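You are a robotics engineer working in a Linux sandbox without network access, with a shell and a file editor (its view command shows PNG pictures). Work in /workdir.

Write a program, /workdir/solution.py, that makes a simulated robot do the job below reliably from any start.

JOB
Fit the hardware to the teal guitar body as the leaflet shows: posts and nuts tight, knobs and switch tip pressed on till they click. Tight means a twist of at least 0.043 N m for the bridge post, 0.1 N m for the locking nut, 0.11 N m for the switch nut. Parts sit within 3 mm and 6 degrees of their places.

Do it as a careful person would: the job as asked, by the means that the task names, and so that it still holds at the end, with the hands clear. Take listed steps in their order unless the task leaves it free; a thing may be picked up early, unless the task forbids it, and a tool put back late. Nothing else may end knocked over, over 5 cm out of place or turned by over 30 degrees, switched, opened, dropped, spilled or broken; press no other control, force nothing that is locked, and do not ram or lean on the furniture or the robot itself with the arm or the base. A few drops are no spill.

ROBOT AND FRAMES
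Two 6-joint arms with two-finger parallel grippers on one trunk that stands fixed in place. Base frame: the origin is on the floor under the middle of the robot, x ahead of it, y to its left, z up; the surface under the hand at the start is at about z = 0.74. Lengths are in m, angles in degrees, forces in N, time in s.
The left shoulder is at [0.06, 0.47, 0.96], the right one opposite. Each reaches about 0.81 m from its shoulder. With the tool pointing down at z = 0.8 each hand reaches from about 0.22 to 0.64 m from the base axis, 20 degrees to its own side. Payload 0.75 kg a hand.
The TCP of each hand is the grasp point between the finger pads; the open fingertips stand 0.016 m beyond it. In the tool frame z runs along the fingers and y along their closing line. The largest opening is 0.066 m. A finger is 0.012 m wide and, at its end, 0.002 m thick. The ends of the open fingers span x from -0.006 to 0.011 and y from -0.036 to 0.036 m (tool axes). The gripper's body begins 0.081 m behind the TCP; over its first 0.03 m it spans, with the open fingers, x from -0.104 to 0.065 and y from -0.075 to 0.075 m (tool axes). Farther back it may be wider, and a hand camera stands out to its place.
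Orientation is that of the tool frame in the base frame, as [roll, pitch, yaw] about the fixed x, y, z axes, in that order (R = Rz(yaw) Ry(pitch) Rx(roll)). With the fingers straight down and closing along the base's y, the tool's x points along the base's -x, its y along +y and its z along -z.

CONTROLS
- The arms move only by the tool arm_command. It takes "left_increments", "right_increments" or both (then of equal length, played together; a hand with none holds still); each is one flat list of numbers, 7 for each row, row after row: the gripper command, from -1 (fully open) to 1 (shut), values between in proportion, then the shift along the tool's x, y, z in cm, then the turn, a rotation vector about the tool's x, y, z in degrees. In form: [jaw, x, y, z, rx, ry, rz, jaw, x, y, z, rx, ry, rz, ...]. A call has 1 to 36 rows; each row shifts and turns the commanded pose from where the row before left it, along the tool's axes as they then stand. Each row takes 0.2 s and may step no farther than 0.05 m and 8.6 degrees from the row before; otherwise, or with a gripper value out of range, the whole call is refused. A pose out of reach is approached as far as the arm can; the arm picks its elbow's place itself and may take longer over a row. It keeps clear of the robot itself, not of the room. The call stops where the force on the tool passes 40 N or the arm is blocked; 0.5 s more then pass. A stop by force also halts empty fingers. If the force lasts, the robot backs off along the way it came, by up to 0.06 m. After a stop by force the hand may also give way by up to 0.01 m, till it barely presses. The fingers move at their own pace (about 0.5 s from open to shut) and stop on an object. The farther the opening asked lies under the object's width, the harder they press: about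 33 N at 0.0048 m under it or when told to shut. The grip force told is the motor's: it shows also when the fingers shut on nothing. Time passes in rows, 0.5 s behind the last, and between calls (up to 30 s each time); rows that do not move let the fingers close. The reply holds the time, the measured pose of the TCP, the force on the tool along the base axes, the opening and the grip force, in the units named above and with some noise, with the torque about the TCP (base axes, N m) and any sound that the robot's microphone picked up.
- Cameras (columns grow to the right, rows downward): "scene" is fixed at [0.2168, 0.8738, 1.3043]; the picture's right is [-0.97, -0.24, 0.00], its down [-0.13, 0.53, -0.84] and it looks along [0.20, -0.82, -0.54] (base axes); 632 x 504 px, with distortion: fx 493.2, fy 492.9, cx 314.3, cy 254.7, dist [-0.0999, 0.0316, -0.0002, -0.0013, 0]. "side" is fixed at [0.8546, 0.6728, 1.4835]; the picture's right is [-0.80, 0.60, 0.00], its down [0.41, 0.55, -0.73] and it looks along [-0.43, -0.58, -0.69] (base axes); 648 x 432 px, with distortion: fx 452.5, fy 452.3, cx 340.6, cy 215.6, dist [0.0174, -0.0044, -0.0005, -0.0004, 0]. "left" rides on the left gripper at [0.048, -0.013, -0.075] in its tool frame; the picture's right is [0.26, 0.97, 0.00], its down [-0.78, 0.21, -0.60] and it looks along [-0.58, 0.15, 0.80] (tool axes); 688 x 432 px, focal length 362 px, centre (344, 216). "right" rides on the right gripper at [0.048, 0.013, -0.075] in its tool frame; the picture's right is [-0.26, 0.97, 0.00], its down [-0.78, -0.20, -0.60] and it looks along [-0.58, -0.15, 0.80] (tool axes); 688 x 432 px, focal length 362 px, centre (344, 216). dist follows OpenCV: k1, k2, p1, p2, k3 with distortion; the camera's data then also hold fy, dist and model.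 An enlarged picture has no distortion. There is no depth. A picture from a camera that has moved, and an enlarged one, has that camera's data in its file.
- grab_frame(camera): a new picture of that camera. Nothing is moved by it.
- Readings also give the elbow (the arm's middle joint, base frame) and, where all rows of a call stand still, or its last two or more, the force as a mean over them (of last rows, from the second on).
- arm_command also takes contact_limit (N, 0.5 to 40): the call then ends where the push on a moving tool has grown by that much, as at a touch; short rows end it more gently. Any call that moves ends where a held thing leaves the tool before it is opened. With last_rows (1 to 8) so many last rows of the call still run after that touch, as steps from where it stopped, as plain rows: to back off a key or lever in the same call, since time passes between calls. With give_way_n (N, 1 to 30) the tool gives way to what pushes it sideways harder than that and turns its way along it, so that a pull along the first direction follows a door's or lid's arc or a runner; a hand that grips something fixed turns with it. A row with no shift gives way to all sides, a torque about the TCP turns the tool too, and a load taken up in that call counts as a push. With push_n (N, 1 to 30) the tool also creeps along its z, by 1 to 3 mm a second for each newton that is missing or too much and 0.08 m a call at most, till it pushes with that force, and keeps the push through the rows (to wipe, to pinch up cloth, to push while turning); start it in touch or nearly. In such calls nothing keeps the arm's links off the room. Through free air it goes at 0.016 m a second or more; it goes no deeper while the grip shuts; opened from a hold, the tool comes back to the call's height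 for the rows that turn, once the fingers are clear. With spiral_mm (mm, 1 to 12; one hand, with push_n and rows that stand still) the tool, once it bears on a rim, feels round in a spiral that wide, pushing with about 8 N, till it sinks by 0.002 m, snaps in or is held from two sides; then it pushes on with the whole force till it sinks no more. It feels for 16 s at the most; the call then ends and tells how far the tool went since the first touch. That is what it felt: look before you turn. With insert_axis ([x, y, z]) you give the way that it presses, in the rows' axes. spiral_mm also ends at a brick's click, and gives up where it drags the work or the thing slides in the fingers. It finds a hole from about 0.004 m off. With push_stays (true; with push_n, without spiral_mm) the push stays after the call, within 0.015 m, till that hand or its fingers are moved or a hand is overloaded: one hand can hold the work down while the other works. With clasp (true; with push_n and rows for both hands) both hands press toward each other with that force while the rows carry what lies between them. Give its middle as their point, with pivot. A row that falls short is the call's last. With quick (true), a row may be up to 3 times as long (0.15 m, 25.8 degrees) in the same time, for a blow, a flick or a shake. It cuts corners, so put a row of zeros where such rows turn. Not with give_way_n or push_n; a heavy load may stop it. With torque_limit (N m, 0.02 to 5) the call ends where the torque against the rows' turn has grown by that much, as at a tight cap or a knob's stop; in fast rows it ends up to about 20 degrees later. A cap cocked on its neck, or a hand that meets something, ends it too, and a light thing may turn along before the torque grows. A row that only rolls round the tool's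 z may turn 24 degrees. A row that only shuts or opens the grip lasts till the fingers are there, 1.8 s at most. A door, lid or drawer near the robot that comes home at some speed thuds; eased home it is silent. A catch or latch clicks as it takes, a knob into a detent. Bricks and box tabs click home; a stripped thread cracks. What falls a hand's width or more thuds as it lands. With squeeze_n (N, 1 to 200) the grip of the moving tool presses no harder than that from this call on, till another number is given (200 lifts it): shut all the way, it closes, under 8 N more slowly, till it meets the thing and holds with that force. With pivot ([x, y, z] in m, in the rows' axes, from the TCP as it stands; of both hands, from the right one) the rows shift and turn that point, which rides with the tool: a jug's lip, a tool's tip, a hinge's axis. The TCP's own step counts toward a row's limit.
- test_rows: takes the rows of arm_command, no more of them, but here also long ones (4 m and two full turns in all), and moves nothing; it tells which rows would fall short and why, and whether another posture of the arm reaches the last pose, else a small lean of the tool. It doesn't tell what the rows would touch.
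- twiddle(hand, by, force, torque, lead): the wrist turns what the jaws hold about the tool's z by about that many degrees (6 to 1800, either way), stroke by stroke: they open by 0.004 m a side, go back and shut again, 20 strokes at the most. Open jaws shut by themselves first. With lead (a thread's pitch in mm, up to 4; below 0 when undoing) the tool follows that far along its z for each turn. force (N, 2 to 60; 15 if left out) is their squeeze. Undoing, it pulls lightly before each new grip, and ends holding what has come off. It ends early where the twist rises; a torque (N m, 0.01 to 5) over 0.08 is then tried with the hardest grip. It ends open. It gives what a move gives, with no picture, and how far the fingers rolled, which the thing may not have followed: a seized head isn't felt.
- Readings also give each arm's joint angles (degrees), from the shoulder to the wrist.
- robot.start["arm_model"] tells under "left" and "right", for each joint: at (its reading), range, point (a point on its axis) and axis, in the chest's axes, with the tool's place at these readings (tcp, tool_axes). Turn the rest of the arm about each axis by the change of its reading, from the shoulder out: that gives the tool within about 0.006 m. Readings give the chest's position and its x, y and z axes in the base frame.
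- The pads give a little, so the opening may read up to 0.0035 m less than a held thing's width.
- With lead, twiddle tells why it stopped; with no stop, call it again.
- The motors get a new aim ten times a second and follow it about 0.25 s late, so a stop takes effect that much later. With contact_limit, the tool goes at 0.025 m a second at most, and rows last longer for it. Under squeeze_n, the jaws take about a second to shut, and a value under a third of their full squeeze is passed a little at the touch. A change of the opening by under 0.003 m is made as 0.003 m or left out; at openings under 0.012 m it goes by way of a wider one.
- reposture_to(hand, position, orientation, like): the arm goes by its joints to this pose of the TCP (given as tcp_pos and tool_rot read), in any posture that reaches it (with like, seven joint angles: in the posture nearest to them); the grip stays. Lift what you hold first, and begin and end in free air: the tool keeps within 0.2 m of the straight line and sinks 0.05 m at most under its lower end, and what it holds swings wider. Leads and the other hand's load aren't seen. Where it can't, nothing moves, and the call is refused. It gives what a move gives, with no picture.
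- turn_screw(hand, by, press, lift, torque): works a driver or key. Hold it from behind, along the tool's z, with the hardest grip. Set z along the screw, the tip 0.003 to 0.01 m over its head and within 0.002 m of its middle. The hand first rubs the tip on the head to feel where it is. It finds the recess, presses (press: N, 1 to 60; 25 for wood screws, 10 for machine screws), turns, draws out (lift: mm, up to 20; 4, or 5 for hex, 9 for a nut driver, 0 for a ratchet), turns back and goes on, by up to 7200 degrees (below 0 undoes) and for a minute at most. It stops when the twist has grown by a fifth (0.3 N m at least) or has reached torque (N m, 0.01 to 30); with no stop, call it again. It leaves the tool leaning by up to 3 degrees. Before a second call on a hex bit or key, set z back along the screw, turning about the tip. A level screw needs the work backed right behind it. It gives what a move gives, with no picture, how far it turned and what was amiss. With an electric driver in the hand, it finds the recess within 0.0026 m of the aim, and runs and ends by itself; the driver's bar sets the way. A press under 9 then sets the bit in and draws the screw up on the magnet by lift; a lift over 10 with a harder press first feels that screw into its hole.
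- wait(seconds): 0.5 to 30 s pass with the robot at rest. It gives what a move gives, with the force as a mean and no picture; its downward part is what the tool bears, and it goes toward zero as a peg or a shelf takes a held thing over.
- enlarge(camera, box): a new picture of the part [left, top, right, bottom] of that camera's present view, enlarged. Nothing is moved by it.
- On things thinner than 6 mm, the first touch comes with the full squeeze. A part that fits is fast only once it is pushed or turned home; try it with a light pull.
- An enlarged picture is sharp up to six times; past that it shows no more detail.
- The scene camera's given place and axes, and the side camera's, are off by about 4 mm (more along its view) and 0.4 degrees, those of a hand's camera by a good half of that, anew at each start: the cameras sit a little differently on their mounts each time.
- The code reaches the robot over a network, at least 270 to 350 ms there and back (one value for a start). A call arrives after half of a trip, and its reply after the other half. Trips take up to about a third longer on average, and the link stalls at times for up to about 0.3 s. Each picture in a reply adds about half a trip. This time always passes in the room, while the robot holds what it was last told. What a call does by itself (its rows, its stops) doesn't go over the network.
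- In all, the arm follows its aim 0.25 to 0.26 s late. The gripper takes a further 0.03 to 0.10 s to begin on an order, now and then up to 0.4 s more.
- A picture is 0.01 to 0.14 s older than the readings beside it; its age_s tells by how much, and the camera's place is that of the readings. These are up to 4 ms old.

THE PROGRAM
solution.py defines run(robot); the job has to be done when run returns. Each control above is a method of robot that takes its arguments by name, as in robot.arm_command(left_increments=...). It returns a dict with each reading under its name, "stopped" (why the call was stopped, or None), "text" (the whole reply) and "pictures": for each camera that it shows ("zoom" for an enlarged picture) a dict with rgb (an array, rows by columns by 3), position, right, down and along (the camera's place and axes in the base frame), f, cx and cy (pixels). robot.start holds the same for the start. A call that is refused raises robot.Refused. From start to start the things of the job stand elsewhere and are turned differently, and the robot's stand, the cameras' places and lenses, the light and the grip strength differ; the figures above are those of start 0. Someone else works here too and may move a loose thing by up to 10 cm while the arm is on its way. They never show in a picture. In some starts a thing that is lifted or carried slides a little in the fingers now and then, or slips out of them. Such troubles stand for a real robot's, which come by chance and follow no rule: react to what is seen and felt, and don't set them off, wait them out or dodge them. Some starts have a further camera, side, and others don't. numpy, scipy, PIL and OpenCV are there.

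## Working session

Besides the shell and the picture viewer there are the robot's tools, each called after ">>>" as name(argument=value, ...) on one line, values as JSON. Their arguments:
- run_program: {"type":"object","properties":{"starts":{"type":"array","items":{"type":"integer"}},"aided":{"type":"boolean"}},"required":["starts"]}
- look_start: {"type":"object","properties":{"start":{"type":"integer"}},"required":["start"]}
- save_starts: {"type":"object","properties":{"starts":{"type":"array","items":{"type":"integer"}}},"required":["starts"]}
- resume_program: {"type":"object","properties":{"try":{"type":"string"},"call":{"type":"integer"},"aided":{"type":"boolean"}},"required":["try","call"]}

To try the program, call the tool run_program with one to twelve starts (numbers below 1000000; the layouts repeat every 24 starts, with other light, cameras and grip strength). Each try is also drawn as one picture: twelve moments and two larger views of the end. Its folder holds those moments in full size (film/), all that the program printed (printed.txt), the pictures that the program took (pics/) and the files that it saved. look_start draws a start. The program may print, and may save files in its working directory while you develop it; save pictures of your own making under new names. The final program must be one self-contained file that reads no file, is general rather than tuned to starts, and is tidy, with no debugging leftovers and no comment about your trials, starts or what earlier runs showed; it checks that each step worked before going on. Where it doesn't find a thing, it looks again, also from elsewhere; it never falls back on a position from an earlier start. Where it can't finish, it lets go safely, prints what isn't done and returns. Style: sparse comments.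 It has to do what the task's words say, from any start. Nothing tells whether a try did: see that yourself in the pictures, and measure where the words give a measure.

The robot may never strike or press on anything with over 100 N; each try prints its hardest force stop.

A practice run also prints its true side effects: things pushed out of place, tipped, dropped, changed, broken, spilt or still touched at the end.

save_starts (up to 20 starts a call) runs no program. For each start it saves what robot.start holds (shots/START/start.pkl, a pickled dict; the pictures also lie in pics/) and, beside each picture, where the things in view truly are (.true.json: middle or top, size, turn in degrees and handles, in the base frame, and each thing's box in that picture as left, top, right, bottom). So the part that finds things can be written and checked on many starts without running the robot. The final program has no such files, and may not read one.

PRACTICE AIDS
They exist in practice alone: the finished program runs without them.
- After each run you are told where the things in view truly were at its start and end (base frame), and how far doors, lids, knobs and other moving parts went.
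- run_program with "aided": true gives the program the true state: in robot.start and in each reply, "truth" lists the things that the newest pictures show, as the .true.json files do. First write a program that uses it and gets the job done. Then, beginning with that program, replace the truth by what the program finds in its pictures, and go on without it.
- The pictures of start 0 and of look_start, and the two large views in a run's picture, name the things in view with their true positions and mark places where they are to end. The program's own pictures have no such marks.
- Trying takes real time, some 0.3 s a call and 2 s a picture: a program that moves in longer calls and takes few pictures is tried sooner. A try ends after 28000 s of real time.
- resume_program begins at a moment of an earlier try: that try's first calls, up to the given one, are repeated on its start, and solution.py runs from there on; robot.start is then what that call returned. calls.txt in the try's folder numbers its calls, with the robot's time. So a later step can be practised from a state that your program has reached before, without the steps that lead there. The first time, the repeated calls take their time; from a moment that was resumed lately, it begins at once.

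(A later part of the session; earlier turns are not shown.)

```bash
cd /workdir && for f in dev/devrun.py dev/state.py dev/mk.py dev/dry.py dev/plantest.py dev/truthworld.py dev/ov.py dev/sub.py dev/build.sh; do echo "### $f"; cat $f; done
```

```text
### dev/devrun.py

# ---- dev harness
import pickle, time, traceback
np.set_printoptions(precision=2, suppress=True, linewidth=200)
CAL = {18: ([0.23,0.35,-0.19,0.05,0.00,-2.76,1.92,-0.90,0.45,-0.06,-0.17,0.08],[0.26,0.06,0.08,-1.54,0.74,0.15,5.41,1.06,-2.84,0.08,0.02,0.01])}
OUT = open('out.txt', 'w')
SHOTS, LOG = [], []
NOW = [0., 0]
def say(*a):
    print('[%d %.0fs]' % (NOW[1], NOW[0]), *a, file=OUT, flush=True)
def setcal(b, n):
    for arm, c in zip(b.arms, CAL[n]):
        arm.offset = rad(c[:6]); arm.mount = np.r_[np.array(c[6:9]) / 1000, rad(c[9:])]
def keep(name, pic, **kw):
    cv2.imwrite('s%03d_%s.jpg' % (len(SHOTS), name), pic.rgb[:, :, ::-1], [cv2.IMWRITE_JPEG_QUALITY, 97])
    SHOTS.append(dict(name=name, p=pic.pose.p, R=pic.pose.R, f=pic.f, c=pic.c, q=pic.q, side=pic.arm.side, opening=pic.opening, tool=(pic.tool.p, pic.tool.R), call=NOW[1], fingers=pic.fingers, **kw))
    return pic
_call = Bot.call
def call(self, name, **kw):
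    aims = [a.aim.copy() for a in self.arms]
    r = _call(self, name, **kw)
    NOW[1] += 1
    NOW[0] = r.get('clock', NOW[0])
    LOG.append(dict(name=name, kw=kw, r={k: v for k, v in r.items() if k not in ('pictures',)}, aims=aims, qs=[a.q.copy() for a in self.arms], n=NOW[1]))
    extra = [l for l in r.get('text', '').split('\n') if l and not l.startswith(('clock', 'left_', 'right_', 'chest', 'truth')) and 'joints allow' not in l]
    if extra and name not in ('enlarge', 'grab_frame'): say('   >>', name, ' | '.join(extra)[:400])
    return r
Bot.call = call
def dump():
    pickle.dump(LOG, open('log.pkl', 'wb')); pickle.dump(SHOTS, open('shots.pkl', 'wb'))
def run(robot):
    try:
        main(robot)
    except Exception:
        say(traceback.format_exc())
    finally:
        dump()
### dev/state.py
import base64, zlib
def save_state(w):
    P = lambda p: None if p is None else (p.p, p.R)
    arms = w.bot.arms
    return zlib.compress(pickle.dumps(dict(cal=[np.r_[a.offset, a.mount] for a in arms], body=P(w.body), mat=P(w.mat), hull=w.hull, front=w.front,
        parts=[(p.kind.name, P(p.pose), P(p.grip), p.last, p.fitted, p.moved) for p in w.parts], held=[w.parts.index(a.held) if a.held else None for a in arms], jaw=[a.jaw for a in arms], aim=[a.aim for a in arms], bias=[a.bias for a in arms])))
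def load_state(bot, blob):
    d = pickle.loads(zlib.decompress(blob)); P = lambda p: None if p is None else Pose(*p)
    kinds = {k.name: k for k in globals().values() if isinstance(k, Kind)}
    w = World.__new__(World); w.bot, w.chart, w.hull, w.front, w.parts = bot, Chart(0, MM), d['hull'], d['front'], []
    for name, pose, grip, last, fitted, moved in d['parts']:
        p = Part(kinds[name], P(pose)); p.grip, p.last, p.fitted, p.moved = P(grip), last, fitted, moved; w.parts.append(p)
    for a, c, h in zip(bot.arms, d['cal'], d['held']): a.offset, a.mount, a.held = c[:6], c[6:], None if h is None else w.parts[h]
    w.build(P(d['body']), P(d['mat'])); w.saved = d
    return w
### dev/mk.py
# usage: mk.py LIMIT driver.py 7:POSTS,POSTS 16:KNOBS ...
import sys,pickle,base64,os,subprocess,numpy as np
T={};S={}
for a in sys.argv[3:]:
    n,t=a.split(':')[:2]; n=int(n); st=pickle.load(open('/workdir/shots/%d/start.pkl'%n,'rb'))
    T[tuple(np.round(st['pictures']['scene']['position'],3).tolist())]=(n,t.split(','))
    f=a.split(':')[2] if a.count(':')>1 else '/workdir/states/%d.bin'%n
    if os.path.exists(f): S[n]=base64.b64encode(open(f,'rb').read()).decode()
open('/tmp/tasks.py','w').write('\nLIMIT=%s\nTASKS=%r\nSTATES=%r\n'%(sys.argv[1],T,S))
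subprocess.run(['/workdir/dev/build.sh','dev/state.py',*sys.argv[2].split(','),'/tmp/tasks.py'])
### dev/dry.py
# kinematic dry run of solution.py: dry.py START
import sys,os,pickle,numpy as np
os.makedirs('/tmp/dry%s'%sys.argv[1],exist_ok=True); os.chdir('/tmp/dry%s'%sys.argv[1])
exec(compile(open('/workdir/solution.py').read(),'/workdir/solution.py','exec'))
class Robot:
    class Refused(Exception): pass
    def __init__(s,n):
        s.start=pickle.load(open('/workdir/shots/%d/start.pkl'%n,'rb')); s.t=0; s.b=Bot(s); s.open={'left':.066,'right':.066}
        s.cmd={a.side:a.forward(a.q) for a in s.b.arms}
    def settle(s,a):
        aim=a.inverse(s.cmd[a.side]); d,u=a.lags(a.q); a.q=aim-np.clip(aim-a.q,d,u)
    def reply(s,stopped=None,text=''):
        r=dict(clock=s.t,stopped=stopped,text=text)
        for a in s.b.arms:
            P=a.forward(a.q); k=a.side+'_'
            r.update({k+'joint angles':np.insert(deg(a.q),2,0),k+'tool_rot':Rotation.from_matrix(P.R).as_euler('xyz',degrees=True),k+'tcp_pos':P.p,k+'opening':s.open[a.side],k+'grip_force':0,k+'contact_force':[0,0,0],k+'torque':[0,0,0]})
        return r
    def arm_command(s,**k):
        for a in s.b.arms:
            for row in np.reshape(k.get(a.side+'_increments',[]),(-1,7)):
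                s.cmd[a.side]=s.cmd[a.side]@Pose(row[1:4]/100,turn(rad(row[4:]))); s.settle(a); s.t+=.2
                s.open[a.side]=(1-row[0])/2*.066 or CUR[0].width
        s.t+=.9; return s.reply('torque' if 'torque_limit' in k and np.random.rand()<.3 else None,'heard: snap' if CUR[0] in (KNOBS,TIPS) and np.random.rand()<.3 else '')
    def reposture_to(s,hand,position,orientation,like):
        s.cmd[hand]=Pose(position,Rotation.from_euler('xyz',orientation,degrees=True).as_matrix()); s.settle(getattr(s.b,hand)); s.t+=1.2; return s.reply()
    def pic(s,camera):
        a=getattr(s.b,camera); P=a.forward(a.q)@a.lens; s.t+=.55
        return dict(rgb=np.random.randint(100,110,(432,688,3)).astype(np.uint8),position=P.p,right=P.R[:,0],down=P.R[:,1],along=P.R[:,2],f=1000,cx=344,cy=216)
    def grab_frame(s,camera): return dict(pictures={camera:s.pic(camera)})
    def enlarge(s,camera,box): return dict(pictures={'zoom':s.pic(camera)})
CUR=[None]; plan0=plan; fit00=fit
def plan(w,part,*a): CUR[0]=part.kind; return plan0(w,part,*a)
def fit(p,shape,pose,*a,**k): fit00(p,shape,pose,*a,**k); return pose,.8,1.
def slide(p,shape,pose,*a): return 1,pose
st0=start_thread
def start_thread(w,arm,*a): st0(w,arm,*a); return True
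run(Robot(int(sys.argv[1])))
### dev/plantest.py
exec(open('/workdir/dev/off.py').read())
n=int(sys.argv[1]); b=fakebot(n); w=load_state(b,open('/workdir/states/%d.bin'%n,'rb').read())
rng=np.random.default_rng(0)
for k in KINDS.values(): print(k.name,len(k.costs),end='; ')
print()
for kind,seat in seats(w):
    ok=False
    for part in [p for p in w.parts if p.kind is kind and not p.fitted]:
        if len(sys.argv)>2 and kind.name not in sys.argv[2:]: break
        for hop in range(5):
            t=time.time(); m=plan(w,part,seat,None,rng); dt=time.time()-t
            if not m: print(kind.name,'at',part.middle()/MM,'NO PLAN %.1fs'%dt); break
            arm,stance,hand,place,c=m
            tool=stance@hand; part.grip=hand.inv
            cost,q=rate_place(arm,w.obstacles(part),kind,place,hand[None]); i=cost[:,0].argmin(); st=stances(kind,place.pose)[i]
            print('%-14s'%kind.name,arm.side,'from',np.round(part.middle()/MM),'tilt %.0f lean %.0f'%(angle_between(part.pose.axis,UP),angle_between(tool.axis,-UP)),'->','SEAT' if place is seat else np.round(place.pose.p/MM),'lean %.0f'%angle_between((st@hand).axis,-UP),'arc',arcs(cost,q)[i,0] if place.finish=='screw' else '', 'cost %.2f %.1fs'%(c,dt))
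            part.pose=st
            if place is seat: ok=True; break
        if ok: break
    part.pose=seat.pose; part.fitted=True
    if seat.finish=='screw':
        t=time.time(); arm,tool,arc=best_stroke(w,part,seat,b.arms,kind.hands,kind.costs); print('    stroke',arm.side,arc,'lean %.0f'%angle_between(tool.axis,-UP),'%.1fs'%(time.time()-t))
### dev/truthworld.py
exec(open('/workdir/dev/off.py').read()); exec(open('/workdir/dev/state.py').read())
import json
def truth(n):
    seen={}
    for f in glob.glob('/workdir/shots/%d/pics/*.true.json'%n):
        t=json.load(open(f)); t=t if isinstance(t,list) else t.get('things',t)
        for x in t: seen[(x['name'],tuple(x.get('centre',x.get('top',[]))))]=x
    return list(seen.values())
def truthworld(n):
    b=fakebot(n); T=truth(n); w=World.__new__(World); w.bot,w.chart,w.parts=b,Chart(0,MM),[]
    W=np.array([x for x in T if x['name']=='switch washer'][0]['centre'])
    w.hull=np.zeros(Chart(0,4*MM).shape,np.float32); w.front=W[0]-.19
    w.build(Pose((W[0]+.005,W[1]-.24,.789)),Pose((W[0],W[1],.75)))
    K={'bridge':BRIDGES,'tailpiece':TAILPIECES,'covered pickup':PICKUPS,'pickup ring':RINGS,'finger guard':GUARDS}
    for x in T:
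        if x['name'] in K:
            k=K[x['name']]; w.parts.append(Part(k,Pose((*x['centre'][:2],x['foot_top_z'][0]),about(2,rad(x['yaw']+90*(k is not GUARDS))))))
    return w
if __name__=='__main__':
  rng=np.random.default_rng(0)
  for n in map(int,sys.argv[1:]):
    w=truthworld(n); b=w.bot; out=[]
    for kind,seat in seats(w):
        parts=[p for p in w.parts if p.kind is kind and not p.fitted]
        if not parts: continue
        part=parts[0]; m=plan(w,part,seat,None,rng); arm=b.nearer(part.pose.p); r=(part.pose.p-arm.shoulder)*(1,1,0)
        where='%s d%.3f ang%.0f'%(kind.name,norm(r),abs(wrap(2*(bearing(part.pose.R[:,0])-bearing(r)))/2))
        if not m: out.append(where+' NO PLAN '+str(np.round(part.pose.p[:2],3)))
        else:
            arm,stance,hand,place,c=m
            if c>1.8 or angle_between((stance@hand).axis,-UP)>25: out.append(where+' lean%.0f c%.1f %s'%(angle_between((stance@hand).axis,-UP),c,'' if place is seat else 'via'))
        part.pose=seat.pose; part.fitted=True
    print(n,len(w.parts),' | '.join(out),flush=True)
### dev/ov.py
# ov.py RUN cols scale idx...   (idx 'n' raw with r suffix)
exec(open('/workdir/dev/off.py').read())
def shape_of(n): return Above(shape_of(n[0]),n[1]) if isinstance(n,tuple) else globals()[n]
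def load_shot(run,i):
    s=pickle.load(open(run+'/shots.pkl','rb'))[i]; f=glob.glob('%s/s%03d_*'%(run,i))[0]
    p=Picture(cv2.imread(f)[:,:,::-1].copy(),s['f'],s['c'],Pose(s['p'],s['R'])); p.__dict__.update({k:v for k,v in s.items() if k not in('p','R','tool')}); p.tool=Pose(*s['tool']); return p
if __name__=='__main__':
    run='/workdir/runs/'+sys.argv[1]; ims=[]
    for a in sys.argv[4:]:
        i=int(a.rstrip('r')); p=load_shot(run,i); im=draw(p); im=np.uint8(255*(im/255)**.7); t=''
        if p.__dict__.get('fits') and not a.endswith('r'):
            f=max(p.fits,key=lambda f:f[3]); t='%.2f %.2f'%(f[3],f[4])
            if f[0]: draw(p,shape_of(f[0]),Pose(f[1],f[2]),im,step=1.2e-3)
            cs,_=cv2.findContours(p.free(),cv2.RETR_LIST,cv2.CHAIN_APPROX_SIMPLE); cv2.drawContours(im,cs,-1,(255,0,255),1)
        cv2.putText(im,'%d %s %s'%(i,p.name,t),(5,20),0,.7,(0,255,255),2); ims.append(im)
    grid(ims,int(sys.argv[2]),float(sys.argv[3]))
### dev/sub.py
def sub(f,a,b,n=1):
    f=f if '/' in f else [g for g in __import__('glob').glob('/workdir/src/p*.py') if g.split('/')[-1].startswith(f)][0]
    s=open(f).read(); assert s.count(a)>=1,(f,a); assert n==0 or s.count(a)==1,('many',f,a); open(f,'w').write(s.replace(a,b))
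### dev/build.sh
#!/bin/bash
cd /workdir; cat src/p*.py dev/devrun.py "$@" > solution.py; python -m py_compile solution.py && wc -l solution.py
```

```bash
cd /workdir && ls runs | tail -20; ls runs/023_start4 | head -40; grep -v nudge runs/023_start9/out.txt | cut -c1-260 | head -150
```

```text
020_start4
021_start18
021_start4
022_start10
022_start11
022_start12
022_start14
022_start16
022_start19
022_start2
022_start20
022_start22
022_start3
022_start6
022_start7
023_start16
023_start18
023_start4
023_start7
023_start9
calls.txt
film
film.png
log.pkl
out.txt
pics
printed.txt
s000_spot.jpg
s001_check_load.jpg
s002_aim_by.jpg
s003_check_load.jpg
s004_spot.jpg
s005_spot.jpg
s006_check_load.jpg
s007_aim_by.jpg
s008_check_load.jpg
s009_spot.jpg
s010_spot.jpg
s011_check_load.jpg
s012_aim_by.jpg
s013_check_load.jpg
s014_aim_by.jpg
s015_check_load.jpg
s016_aim_by.jpg
s017_check_load.jpg
s018_aim_by.jpg
s019_check_load.jpg
s020_aim_by.jpg
s021_check_load.jpg
s022_aim_by.jpg
s023_check_load.jpg
s024_aim_by.jpg
s025_check_load.jpg
s026_aim_by.jpg
s027_check_load.jpg
s028_aim_by.jpg
s029_check_load.jpg
s030_aim_by.jpg
s031_check_load.jpg
s032_aim_by.jpg
[207 339s] finger guard (array([ 618.34, -297.75,  755.51]), 0)
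[207 339s] pickup ring (array([ 417.36, -419.43,  743.23]), 0)
[207 339s] pickup ring (array([ 437.67, -195.86,  743.49]), 0)
[207 339s] pickup (array([ 452.03, -337.63,  751.91]), 0)
[207 339s] pickup (array([ 610.71, -169.05,  752.61]), 0)
[207 339s] tailpiece (array([ 734.65, -243.28,  746.74]), 0)
[207 339s] bridge (array([ 496.46, -277.37,  743.56]), 0)
[207 339s] bridge post (array([485.59, 437.38, 757.38]), 89)
[207 339s] bridge post (array([682.6 , 411.3 , 748.57]), 87)
[207 339s] spacer (array([497.26, 519.81, 744.31]), 0)
[207 339s] spacer (array([664.83, 255.12, 744.86]), 1)
[207 339s] locking nut (array([302.94, 271.71, 746.36]), 0)
[207 339s] locking nut (array([570.22, 358.84, 755.6 ]), 4)
[207 339s] knob (array([570.88, 402.55, 757.45]), 0)
[207 339s] knob (array([353.6 , 450.68, 757.49]), 0)
[207 339s] knob (array([326.93, 369.32, 753.46]), 38)
[207 339s] knob (array([296.83, 461.37, 747.31]), 0)
[207 339s] switch tip (array([462.71, 479.45, 755.28]), 87)
[207 339s] switch washer (array([480.08, 366.27, 759.24]), 0)
[207 339s] switch nut (array([538.08, 366.54, 761.34]), 0)
[207 339s] ===== KNOBS
[207 339s]   plan 0s (left, P[570.9 402.6 750.4] tilt 0.2 yaw -10.8, P[ 3.3  0.  18.4] tilt 180.0 yaw 180.0, Place(P[411.6 254.  792.3] tilt 0.0 yaw 0.3), 0.03305) knob
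[208 363s]     travel 24s  left q[ 8. 43. 73.  0. 61. -2.] open 39.1 sq 0
[209 363s]     spot 0s (P[570.9 402.6 750.6] tilt 0.2 yaw -11.3, 0.8375) s0 was P[570.9 402.6 750.4] tilt 0.2 yaw -10.8
[210 365s]     set_yaw 2s  miss [0.52 0.17 1.77] turn [ 0.04  0.14 -0.21]
[218 376s]     home 11s  miss [-1.26  0.23 -0.52]
[221 380s]     check_load 0s 0.7368 s1 grip [ 1.38 -0.05  2.47] axis [ 0.01 -0.   -1.  ] q[ 8. 44. 73.  1. 62. -2.] open 23.5 sq 33
[221 380s]   pick 41s  
[222 383s]         travel 4s  left q[33. 26. 98.  1. 54.  4.] open 23.5 sq 33
[223 383s]       aim_by 4s [-0.02 -0.23  0.  ] s2
[224 383s]       check_load 0s 0.7219 s3 grip [ 1.42 -0.04  2.56] axis [ 0. -0. -1.] q[33. 26. 98.  1. 54.  4.] open 23.5 sq 33
[225 386s]       set_yaw 3s  miss [-1.95  2.61 -0.9 ] turn [0.29 0.51 0.17]
[229 392s]       home 6s  miss [0.2  0.29 0.26]
[232 396s]       sink 4s 5.685e-05 
[232 396s]     put 16s [-0.02 -0.23  0.  ] 
[235 400s]    >> arm_command heard: snap
[236 401s]     press 5s True 
[237 402s]     let_go 1s  
[239 405s]     spot 0s (P[411.5 254.  792.6] tilt 0.0 yaw -30.0, 0.8195) s4 was P[411.6 253.8 792.3] tilt 0.0 yaw -30.0
[239 405s]   set_down 25s  
[239 405s] fit_part 66s  
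[239 405s] ===== KNOBS
[239 405s]   plan 0s (left, P[353.5 450.7 750.5] tilt 0.5 yaw 0.7, P[ 3.3  0.  18.4] tilt 180.0 yaw 180.0, Place(P[375.8 215.8 792.3] tilt 0.0 yaw 0.3), 0.1217) knob
[240 409s]     travel 4s  left q[  4.  11. 132.   1.  35.   6.] open 38.6 sq 0
[241 409s]     spot 0s (P[353.3 450.5 750.7] tilt 0.5 yaw 0.7, 0.8255) s5 was P[353.5 450.7 750.5] tilt 0.5 yaw 0.7
[242 411s]     set_yaw 2s  miss [-0.28 -0.19 -0.81] turn [-0.12  0.19 -0.16]
[247 419s]     home 7s  miss [-0.34 -0.98 -0.06]
[250 422s]     check_load 0s 0.7556 s6 grip [ 0.65 -0.07  1.63] axis [-0.01  0.   -1.  ] q[  3.  12. 132.   1.  35.   5.] open 23.7 sq 33
[250 422s]   pick 17s  
[251 426s]         travel 4s  left q[ 40.  24. 102.   0.  52.  -4.] open 23.7 sq 33
[252 426s]       aim_by 4s [-0.1   0.08  0.  ] s7
[253 426s]       check_load 0s 0.7291 s8 grip [ 0.6  -0.07  1.73] axis [-0.  0. -1.] q[ 40.  24. 102.   0.  52.  -4.] open 23.7 sq 33
[254 429s]       set_yaw 3s  miss [-1.85  0.99 -3.27] turn [0.26 0.34 0.02]
[263 441s]       home 12s  miss [-0.02  0.15 -0.51]
[266 445s]       sink 4s -0.0001023 
[266 445s]     put 23s [-0.1   0.08  0.  ] 
[270 450s]    >> arm_command heard: snap
[271 451s]     press 6s True 
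[272 453s]     let_go 1s  
[274 456s]     spot 0s (P[375.9 216.  792.6] tilt 0.0 yaw -44.9, 0.792) s9 was P[375.7 215.9 792.3] tilt 0.0 yaw -45.0
[274 456s]   set_down 34s  
[274 456s] fit_part 51s  
[274 456s] ===== KNOBS
[274 456s]   plan 0s (left, P[331.3 369.6 748. ] tilt 38.2 yaw -33.2, P[ 8.1  0.  16.1] tilt 157.5 yaw 180.0, Place(P[368.1 164.7 792.3] tilt 0.0 yaw 0.3), 1.451) knob
[275 460s]     travel 4s  left q[ 38.   8. 140. -41.  30.  53.] open 38.6 sq 0
[276 460s]     spot 0s (P[330.7 369.2 747.9] tilt 38.2 yaw -35.9, 0.7674) s10 was P[331.3 369.6 748. ] tilt 38.2 yaw -33.2
[277 462s]     set_yaw 2s  miss [-1.95  2.01 -1.06] turn [ 0.23  0.1  -0.15]
[284 474s]     home 11s  miss [ 0.69  0.27 -0.24]
[287 477s]     check_load 0s 0.705 s11 grip [-1.48 -0.04  2.4 ] axis [ 0.33  0.   -0.94] q[ 35.   9. 143. -48.  25.  55.] open 23.7 sq 33
[287 477s]   pick 21s  
[288 482s]         travel 5s  left q[44. 43. 71. -0. 84. -0.] open 23.7 sq 33
[289 482s]       aim_by 5s [-0.02  0.12  0.  ] s12
[290 482s]       check_load 0s 0.7087 s13 grip [-1.24  0.    2.75] axis [ 0.32  0.   -0.95] q[44. 43. 71. -0. 84. -0.] open 23.7 sq 33
[291 485s]       set_yaw 3s  miss [-1.12  0.37 -1.35] turn [0.33 0.24 0.16]
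[295 491s]       home 6s  miss [ 0.43  0.1  -0.  ]
[299 496s]       sink 5s -0.0002196 
[299 496s]     put 19s [-0.02  0.12  0.  ] 
[303 501s]    >> arm_command heard: snap
[304 502s]     press 6s True 
[305 503s]     let_go 1s  
[307 506s]     spot 0s (P[368.  164.8 792.3] tilt 0.0 yaw -45.3, 0.7685) s14 was P[368.1 164.9 792.3] tilt 0.0 yaw -45.0
[307 506s]   set_down 29s  
[307 506s] fit_part 51s  
[307 506s] ===== KNOBS
[307 506s]   plan 0s (left, P[296.8 461.4 740.3] tilt 0.1 yaw -3.3, P[ 6.9  0.  18.3] tilt 165.0 yaw 180.0, Place(P[388.4 116.9 792.3] tilt 0.0 yaw 0.3), 0.3306) knob
[308 512s]     travel 5s  left q[  2.  14. 132.  -0.  47.   1.] open 38.9 sq 0
[309 512s]     spot 0s (P[296.4 461.  740.4] tilt 0.1 yaw -6.3, 0.7661) s15 was P[296.8 461.4 740.3] tilt 0.1 yaw -3.3
[310 514s]     set_yaw 2s  miss [-3.47 -0.65 -0.85] turn [0.1  0.59 0.03]
[314 520s]     home 6s  miss [-0.3   0.16  0.31]
[317 524s]     check_load 0s 0.6972 s16 grip [-0.45 -0.08  2.61] axis [ 0.27  0.   -0.96] q[  3.  15. 132.  -1.  46.  -1.] open 23.1 sq 33
[317 524s]   pick 17s  
[318 528s]         travel 4s  left q[46. 50. 55.  1. 88.  2.] open 23.1 sq 34
[319 528s]       aim_by 4s [-0.28 -0.1   0.  ] s17
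[320 528s]       check_load 0s 0.7779 s18 grip [-0.39 -0.07  2.78] axis [ 0.27 -0.   -0.96] q[46. 50. 55.  1. 88.  2.] open 23.1 sq 34
[321 531s]       set_yaw 3s  miss [-0.82  2.06 -2.56] turn [0.38 0.35 0.27]
[325 537s]       home 6s  miss [-0.17 -0.35  0.78]
[329 542s]       sink 5s 0.005989 
[332 547s]         travel 2s  left q[45. 50. 56.  1. 88.  1.] open 23.1 sq 33
[333 547s]       aim_by 2s [0. 0. 0.] s19
[334 547s]       check_load 0s 0.7604 s20 grip [-0.36 -0.07  2.76] axis [ 0.27 -0.   -0.96] q[45. 50. 56.  1. 88.  1.] open 23.1 sq 33
[335 550s]       set_yaw 3s  miss [-0.76  1.02 -0.76] turn [ 0.54  0.32 -0.06]
[338 555s]       home 4s  miss [-0.19  0.26  0.04]
[341 559s]       sink 4s -0.0006171 
[341 559s]     put 35s [0. 0. 0.] 
[345 564s]    >> arm_command heard: snap
[346 565s]     press 6s True 
[347 566s]     let_go 1s  
[349 569s]     spot 0s (P[388.2 116.9 792.3] tilt 0.0 yaw -44.8, 0.7943) s21 was P[388.4 116.9 792.3] tilt 0.0 yaw -45.0
[349 569s]   set_down 46s  
[349 569s] fit_part 63s  
[349 569s] ===== TIPS
[349 569s]   plan 0s (left, P[470.8 479.4 754.8] tilt 86.7 yaw -0.4, P[13.5  0.   4.8] tilt 97.5 yaw 180.0, Place(P[420.2  12.  794. ] tilt 90.0 yaw 180.0), 4.723) switch tip
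[350 578s]     travel 8s  left q[ -2.  24. 110.   1.  40.  -1.] open 23.1 sq 0
[351 578s]     spot 0s (P[470.2 478.  755. ] tilt 86.7 yaw 1.9, 0.746) s22 was P[470.8 479.4 754.8] tilt 86.7 yaw -0.4
[352 580s]     set_yaw 2s  miss [-1.35 -0.85 -0.87] turn [0.   0.33 0.55]
[355 585s]     home 5s  miss [0.56 0.65 0.39]
[358 588s]     check_load 0s 0.5675 s23 grip [-7.65  0.01 -3.98] axis [ 0.99 -0.   -0.12] q[ -1.  24. 111.   0.  39.   3.] open 8.2 sq 32
[358 588s]   pick 19s  
[359 594s]         travel 6s  left q[55. 53. 53. -5. 69. 57.] open 8.2 sq 33
[359 594s]       aim_by 6s [0. 0. 0.] s23
[360 594s]       check_load 0s 0.7607 s24 grip [-7.34 -0.1  -4.9 ] axis [ 0.99 -0.   -0.11] q[55. 53. 53. -5. 69. 57.] open 8.2 sq 33
[361 596s]       set_yaw 2s  miss [-0.58 -1.93  3.19] turn [-0.21 -0.08 -0.26]
[362 597s]       home 2s  miss [ 0.68  1.71 -0.62]
[363 599s]       sink 2s 0.001816 
[363 599s]     put 11s [0. 0. 0.] 
[364 600s]     let_go 1s  
[366 603s]     spot 0s (P[421.9  12.8 794.2] tilt 90.0 yaw 63.3, 0.7507) s25 was P[420.2  12.  794. ] tilt 90.0 yaw 63.4
[366 603s]   set_down 15s  
[366 603s]   plan 0s (right, P[421.9  12.8 794.2] tilt 90.0 yaw 179.9, P[-7.6  0.  17.1] tilt 142.5 yaw 180.0, Place(P[563.6 -80.1 802.3] tilt 0.0 yaw 0.3), 2.743) switch tip
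[367 609s]       travel 6s  left q[  5. -10.  94.   0.  85.   0.] open 23.1 sq 0
[368 615s]     travel 12s  right q[ 69.  48.  74. -63.  55. -72.] open 23.1 sq 0
[369 615s]     spot 0s (P[422.1  12.2 794.2] tilt 90.0 yaw -179.8, 0.8098) s26 was P[421.9  12.8 794.2] tilt 90.0 yaw 179.9
[370 617s]     set_yaw 2s  miss [ 0.56 -0.24  1.21] turn [-0.15 -0.2   0.14]
[373 622s]     home 4s  miss [-0.6   0.7   0.64]
[376 625s]     check_load 0s 0.7445 s27 grip [-0.46  0.02  0.68] axis [-0.62  0.   -0.79] q[ 68.  48.  75. -63.  54. -73.] open 8.0 sq 33
[376 625s]   pick 23s  
[377 632s]         travel 6s  right q[ 28.  48.  66.  40.  44. -68.] open 8.0 sq 33
[378 632s]       aim_by 6s [0.37 0.47 0.  ] s28
[379 632s]       check_load 0s 0.7522 s29 grip [-0.29 -0.08 -0.03] axis [-0.61 -0.   -0.79] q[ 28.  48.  66.  40.  44. -68.] open 8.0 sq 33
[380 634s]       set_yaw 3s  miss [1.16 0.41 1.89] turn [ 0.06 -0.26  0.01]
[382 637s]       home 3s  miss [-0.32 -0.3  -0.19]
[385 641s]       sink 4s 0.00704 
[388 645s]         travel 2s  right q[ 29.  48.  66.  39.  44. -67.] open 8.0 sq 33
[389 645s]       aim_by 2s [0.46 0.4  0.  ] s30
[390 645s]       check_load 0s 0.7631 s31 grip [-0.11 -0.03 -0.49] axis [-0.62 -0.   -0.79] q[ 29.  48.  66.  39.  44. -67.] open 8.0 sq 33
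[391 648s]       set_yaw 3s  miss [0.17 1.69 2.28] turn [ 0.25 -0.1   0.19]
[398 657s]       home 9s  miss [-0.55 -0.14 -0.78]
[400 660s]       sink 3s 0.01041 
[403 664s]         travel 2s  right q[ 29.  48.  66.  39.  44. -68.] open 8.0 sq 33
[404 664s]       aim_by 2s [0.54 0.79 0.  ] s32
```

```bash
cd /workdir && export OMP_NUM_THREADS=1 && python dev/ov.py 023_start9 2 1 28 29 30r 31r && cat dev/off.py | head -60; grep -n "TIPS" -A400 runs/023_start9/out.txt | sed -n 40,120p | cut -c1-200
```

```text
import sys,pickle,glob,cv2,time,numpy as np
np.set_printoptions(precision=2,suppress=True,linewidth=200)
for f in sorted(glob.glob('/workdir/src/p*.py')): exec(compile(open(f).read(),f,'exec'))
class Fake: pass
def fakebot(n):
    r=Fake(); r.start=pickle.load(open(f'/workdir/shots/{n}/start.pkl','rb')); return Bot(r)
def shots(run,only=None):
    out=[]
    for i,s in enumerate(pickle.load(open(run+'/shots.pkl','rb'))):
        if only and not any(o in s['name'] for o in only): continue
        f=glob.glob('%s/s%03d_*'%(run,i))[0]
        p=Picture(cv2.imread(f)[:,:,::-1].copy(),s['f'],s['c'],Pose(s['p'],s['R'])); p.i=i
        p.__dict__.update({k:v for k,v in s.items() if k not in('p','R','tool')})
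        if 'tool' in s:
            p.tool=Pose(*s['tool']); p.fingers=s.get('fingers') or [(p.pose.inv@p.tool)@c for c in finger_hulls(p.opening)]
        out.append(p)
    return out
def draw(pic,shape=None,pose=None,im=None,col=(0,255,0),step=.6e-3,text=None):
    if im is None: im=np.ascontiguousarray(pic.rgb[:,:,::-1]).astype(np.uint8)
    if shape is not None:
        for u in outline_in(pic,shape,pose,step)[1]:
            if abs(u).max()<3000: cv2.circle(im,(int(u[0]*16),int(u[1]*16)),14,col,-1,cv2.LINE_AA,4)
    if text: cv2.putText(im,text,(125,20),0,.6,(0,255,255),2)
    return im
def grid(ims,cols,s=1,crop=0,out='/workdir/pics/t.png'):
    ims=[i[:,crop:i.shape[1]-crop] for i in ims]
    if s!=1: ims=[cv2.resize(i,None,fx=s,fy=s,interpolation=cv2.INTER_AREA) for i in ims]
    h=max(i.shape[0] for i in ims); w=max(i.shape[1] for i in ims)
    ims=[np.pad(i,((0,h-i.shape[0]),(0,w-i.shape[1]),(0,0))) for i in ims]
    while len(ims)%cols: ims.append(ims[0]*0)
    cv2.imwrite(out,np.vstack([np.hstack(ims[i:i+cols]) for i in range(0,len(ims),cols)]))
def rect(pic,O,a,b,ea,eb,k=16,step=2):
    xs=np.arange(-ea,ea,1/k); ys=np.arange(eb[1],eb[0],-1/k)
    P=O+xs[None,:,None]*a/1000+ys[:,None,None]*b/1000
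    im=cv2.remap(pic.rgb[:,:,::-1],pic.project(P).astype(np.float32),None,cv2.INTER_LINEAR); g=im.copy()
    for x in range(-int(ea//step)*step,int(ea)+1,step):
        u=int((x+ea)*k); cv2.line(g,(u,0),(u,len(ys)),(0,255,0) if x%(5*step) else (0,0,255)); cv2.putText(im,str(x),(u-5,10),0,.33,(255,255,0))
    for y in range(-int(-eb[0]//step)*step,int(eb[1])+1,step):
        v=int((eb[1]-y)*k); cv2.line(g,(0,v),(len(xs),v),(0,255,0) if y%(5*step) else (0,0,255)); cv2.putText(im,str(y),(0,v+3),0,.33,(255,255,0))
    im=cv2.addWeighted(im,.8,g,.2,0); cv2.putText(im,getattr(pic,'name',''),(30,len(ys)-5),0,.5,(0,255,255)); return im
def tri(pics,uvs):
    A=np.zeros((3,3));b=np.zeros(3)
    for p,uv in zip(pics,uvs):
        d=unit(p.ray(uv)); M=np.eye(3)-np.outer(d,d); A+=M;b+=M@p.pose.p
    return np.linalg.solve(A,b)
def side(pic,O,ea=12,eb=(-6,20),**k):
    d=unit((O-pic.pose.p)*[1,1,0]); return rect(pic,np.array(O),np.cross(d,UP),UP,ea,eb,**k)
def survey_of(run,n=None,only=['wide']):
    n=int(run.split('start')[-1]) if n is None else n
    b=fakebot(n%24); P=shots(run,only)
    for p in P: p.arm=b.left if p.side=='left' else b.right; p.arm.place_picture(p)
    return b,P
def calibrated(run):
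    b,P=survey_of(run)
    for a,c in zip(b.arms,pickle.load(open(run+'/cal.pkl','rb'))[0]): a.offset,a.mount=c[:6],c[6:]
    for p in P: p.arm.place_picture(p)
    return b,P
def mosaic(P,z,cell=.001,slant=45,**k):
    ch=Chart(z,cell,**k); A=np.array([np.where(ch.shown(p,slant)[...,None]>0,ch.warp(p,p.rgb),np.nan) for p in P],np.float16)
    import warnings; warnings.simplefilter('ignore')
215-[382 637s]           nudge [ 0.02 -0.13 -1.71] got [ 0.34  0.17 -1.52] strain [-0.01  0.04  0.01] F [-2.7 -2.4  1.7]
216-[382 637s]       home 3s  miss [-0.32 -0.3  -0.19]
217-[383 638s]           nudge [-0.32 -0.3  -2.5 ] got [ 0.05  0.22 -1.11] strain [ 0.18  0.15 -0.39] F [-6.4 -4.   3.1]
218-[384 640s]           nudge [-0.37 -0.52 -2.5 ] got [ 0.06 -0.05  0.04] strain [ 0.05 -0.28 -2.7 ] F [-5.  -3.6  5.3]
219-[385 641s]           nudge [-0.  -0.  -2.5] got [ 0.15  0.05 -0.07] strain [ 0.12 -0.55 -5.22] F [-7.8 -5.6  7.3]
220-[385 641s]       sink 4s 0.00704 
221-[388 645s]         travel 2s  right q[ 29.  48.  66.  39.  44. -67.] open 8.0 sq 33
222-[389 645s]       aim_by 2s [0.46 0.4  0.  ] s30
223-[390 645s]       check_load 0s 0.7631 s31 grip [-0.11 -0.03 -0.49] axis [-0.62 -0.   -0.79] q[ 29.  48.  66.  39.  44. -67.] open 8.0 sq 33
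224-[391 648s]       set_yaw 3s  miss [0.17 1.69 2.28] turn [ 0.25 -0.1   0.19]
225-[392 649s]           nudge [ 0.17  1.76 -4.09] got [-0.89  0.87 -5.74] strain [0.17 0.3  0.09] F [-5.  -3.6  0.5]
226-[393 651s]           nudge [1.05 0.89 0.55] got [ 0.59  0.08 -0.27] strain [-0.03  0.71  0.3 ] F [-8.8 -6.1  2.5]
227-[394 652s]           nudge [0.46 0.81 0.82] got [-0.01  0.09  0.  ] strain [0.15 1.09 0.26] F [-5.5 -4.5  2.1]
228-[395 653s]           nudge [0.47 0.72 0.82] got [ 0.13  0.02 -0.09] strain [0.6  1.84 0.76] F [-4.9 -5.6  4.9]
229-[396 654s]           nudge [0.35 0.7  0.91] got [-0.01  0.09  0.  ] strain [0.92 2.38 0.97] F [-5.5 -4.7  3.9]
230-[397 656s]           nudge [0.36 0.61 0.91] got [2.01 5.78 2.9 ] strain [-0.2  -0.01 -0.05] F [-4.9 -2.8  0.7]
231-[398 657s]           nudge [-1.65 -5.17 -2.  ] got [-1.09 -5.03 -1.21] strain [-0.14 -0.03 -0.05] F [-2.7 -1.3 -0.1]
232-[398 657s]       home 9s  miss [-0.55 -0.14 -0.78]
233-[399 658s]           nudge [-0.55 -0.14 -2.5 ] got [0.53 0.22 1.25] strain [ 0.   -0.02 -0.02] F [-2.5 -0.7 -0.5]
234-[400 660s]           nudge [-1.09 -0.36 -2.5 ] got [0.78 0.19 0.38] strain [-2.19 -0.9  -3.13] F [ 4.3  2.6 -1.2]
235-[400 660s]       sink 3s 0.01041 
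236-[403 664s]         travel 2s  right q[ 29.  48.  66.  39.  44. -68.] open 8.0 sq 33
237-[404 664s]       aim_by 2s [0.54 0.79 0.  ] s32
238-[405 664s]       check_load 0s 0.7765 s33 grip [-0.03 -0.01 -0.64] axis [-0.62 -0.   -0.78] q[ 29.  48.  66.  39.  44. -68.] open 8.0 sq 33
239-[406 667s]       set_yaw 2s  miss [-1.07  0.35 -0.23] turn [0.17 0.62 0.01]
240-[407 668s]           nudge [-1.23  0.39 -5.37] got [-3.66 -0.9  -8.33] strain [0.89 0.11 0.3 ] F [1.7 0.6 1.7]
241-[408 670s]           nudge [2.43 1.29 0.6 ] got [3.11 2.07 1.38] strain [ 0.04 -0.01 -0.08] F [-5.7 -3.2  0.9]
242-[409 671s]           nudge [-0.68 -0.78 -0.77] got [ 0.66 -1.59 -1.27] strain [0.03 0.   0.01] F [-4.3 -1.9  1.4]
243-[410 672s]           nudge [-1.34  0.81  0.5 ] got [-0.57 -0.24  0.04] strain [-0.96  1.66  0.4 ] F [-1.9 -1.5 -0.7]
244-[411 673s]           nudge [-0.77  1.05  0.45] got [-2.18  2.67  0.35] strain [0.06 0.03 0.09] F [-2.  -2.2 -0.4]
245-[412 675s]           nudge [ 1.41 -1.62  0.1 ] got [ 2.31 -2.93  0.83] strain [0. 0. 0.] F [-2.2 -0.9  0.5]
246-[413 676s]           nudge [-0.9   1.31 -0.73] got [-2.04  2.35 -0.03] strain [0.67 0.01 0.15] F [-1.5 -1.6 -0.1]
247-[414 677s]           nudge [ 1.13 -1.04 -0.7 ] got [ 1.81 -2.2  -1.23] strain [ 0.15 -0.01 -0.02] F [ 2.7  1.6 -0.2]
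248-[415 678s]           nudge [-0.67  1.16  0.53] got [ 0.3  -0.22 -0.12] strain [-1.2   2.01  0.06] F [ 2.  -0.1  0.7]
249-[416 680s]           nudge [-0.97  1.38  0.65] got [-1.54  1.96  0.06] strain [0.03 0.46 0.08] F [ 0.1 -1.9  0.1]
250-[416 680s]       home 13s  miss [ 0.56 -0.58  0.59]
251-[417 681s]           nudge [ 0.56 -0.58 -2.5 ] got [0.25 2.29 0.24] strain [-1.19 -0.69 -1.84] F [3.2 2.2 0.9]
252-[418 682s]           nudge [ 0.  -0.  -2.5] got [-0.68  1.89 -1.26] strain [-1.37 -0.76 -2.01] F [2.1 1.7 1.5]
253-[419 684s]           nudge [ 0.  -0.  -2.5] got [-0.73  0.06 -3.03] strain [ 0.13 -0.    0.03] F [-1.5 -0.4  1.4]
254-[420 685s]           nudge [ 1.72 -4.82 -3.66] got [ 0.13 -0.01 -2.17] strain [ 1.67 -4.86 -2.08] F [0.6 1.4 2.7]
255-[421 686s]           nudge [ 0.   -0.   -1.49] got [-0.18  0.23 -0.91] strain [ 2.03 -4.86 -2.46] F [1.5 1.4 2.1]
256-[421 686s]       sink 7s 0.0002775 
257-[421 686s]     put 61s [0.54 0.79 0.  ] 
258-[435 704s]     press 18s False 
259-[436 705s]     let_go 1s  
260-[438 708s]     spot 0s (P[560.4 -81.6 802.3] tilt 0.0 yaw 75.0, 0.3117) s34 was P[564.1 -79.3 802.3] tilt 0.0 yaw 75.0
261-[438 708s]   set_down 83s  
262-[439 713s]       travel 4s  right q[  27.   50.   53.   26.   68. -147.] open 23.1 sq 0
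263-[441 720s]       travel 7s  right q[24. 44. 69. 41. 52. 57.] open 23.1 sq 0
264-[443 724s]       travel 4s  right q[ 53.  52.  40. -22.  80. 153.] open 23.1 sq 0
265-[444 724s]     examine 16s  
266-[444 724s]   search 16s  
267-[444 724s]   plan 0s (right, P[568.2 -66.4 789.7] tilt 2.9 yaw 56.8, P[-0.9  0.  24.3] tilt 157.5 yaw 180.0, Place(P[563.6 -80.1 802.3] tilt 0.0 yaw 0.3), 1.654) switch tip
268-[445 730s]     travel 6s  right q[ 36.  57.  41.   7.  63. -21.] open 23.1 sq 0
269-[446 730s]     spot 0s (P[567.6 -65.7 789.7] tilt 2.9 yaw 55.9, 0.6829) s38 was P[568.2 -66.4 789.7] tilt 2.9 yaw 56.8
270-[447 732s]     set_yaw 2s  miss [3.04 0.3  3.63] turn [ 0.71 -0.44 -0.29]
271-[448 734s]           nudge [ 3.3   0.41 -2.34] got [ 4.34 -0.23 -4.54] strain [-0.38  0.54  0.07] F [-6.7 -5.6  0.3]
272-[449 736s]           nudge [-0.85  0.52 -6.8 ] got [ 0.7   1.15 -3.52] strain [-2.09  0.24 -2.64] F [0.9 1.8 1.6]
273-[450 737s]           nudge [-1.51 -0.66 -5.04] got [-2.81 -1.54 -8.4 ] strain [ 0.07 -0.1  -0.01] F [ 2.6  2.1 -0.2]
274-[450 737s]     home 5s  miss [1.32 0.87 2.34]
275-[453 740s]     check_load 0s 0.6664 s39 grip [2.53 0.01 4.29] axis [-0.35 -0.   -0.94] q[ 36.  57.  41.   7.  63. -20.] open 8.0 sq 33
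276-[453 740s]   pick 16s  
277-[454 743s]         travel 2s  right q[36. 51. 53.  4. 55. -9.] open 8.0 sq 33
278-[455 743s]       aim_by 2s [0.14 0.1  0.  ] s40
279-[456 743s]       check_load 0s 0.7571 s41 grip [2.58 0.03 4.13] axis [-0.35 -0.   -0.94] q[36. 51. 53.  4. 55. -9.] open 8.0 sq 33
280-[457 745s]       set_yaw 3s  miss [1.38 0.87 1.05] turn [ 0.16 -0.07  0.04]
281-[458 747s]           nudge [ 1.4   0.93 -4.72] got [ 0.91  1.65 -3.8 ] strain [0.12 0.09 0.05] F [-3.9 -3.3  1. ]
282-[459 748s]           nudge [ 0.49 -0.72 -2.65] got [ 0.7  -0.76 -2.51] strain [0.   0.01 0.01] F [-4.  -2.3  0.4]
283-[459 748s]       home 3s  miss [-0.21  0.04 -0.14]
284-[460 749s]           nudge [-0.21  0.04 -2.5 ] got [ 0.13  0.43 -1.3 ] strain [0.23 0.16 0.1 ] F [-6.4 -5.   2. ]
285-[461 751s]           nudge [-0.34 -0.39 -2.5 ] got [ 1.13  0.52 -0.02] strain [-0.13 -0.22 -1.18] F [-7.8 -4.9  3. ]
286-[462 752s]           nudge [-0.  -0.  -2.5] got [-0.05 -0.05 -0.09] strain [-0.08 -0.21 -3.07] F [-9.5 -5.4  4.5]
287-[462 752s]       sink 4s 0.006738 
288-[465 756s]         travel 2s  right q[36. 52. 51.  4. 57. -9.] open 8.0 sq 33
289-[466 756s]       aim_by 2s [0.66 0.12 0.  ] s42
290-[467 756s]       check_load 0s 0.7447 s43 grip [2.96 0.04 3.66] axis [-0.37 -0.   -0.93] q[36. 52. 51.  4. 57. -9.] open 8.0 sq 33
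291-[468 759s]       set_yaw 3s  miss [ 0.15  0.76 -0.44] turn [ 0.25 -0.12 -0.08]
292-[469 760s]           nudge [ 0.2   0.85 -5.46] got [-0.35  2.27 -4.27] strain [-0.06 -0.06 -0.32] F [3.2 2.5 0.4]
293-[470 762s]           nudge [ 0.55 -1.42 -3.33] got [ 1.51 -2.09 -3.5 ] strain [-0.03  0.02 -0.01] F [3.2 2.1 0.9]
294-[471 763s]           nudge [-0.96  0.66 -0.16] got [-2.04  0.89 -1.11] strain [-0.01  0.01  0.  ] F [-1.4 -0.9 -0.5]
295-[472 764s]           nudge [ 1.08 -0.22  0.95] got [ 0.59 -0.17 -0.02] strain [ 0.26 -0.34  0.  ] F [2.1 3.  0.8]
```

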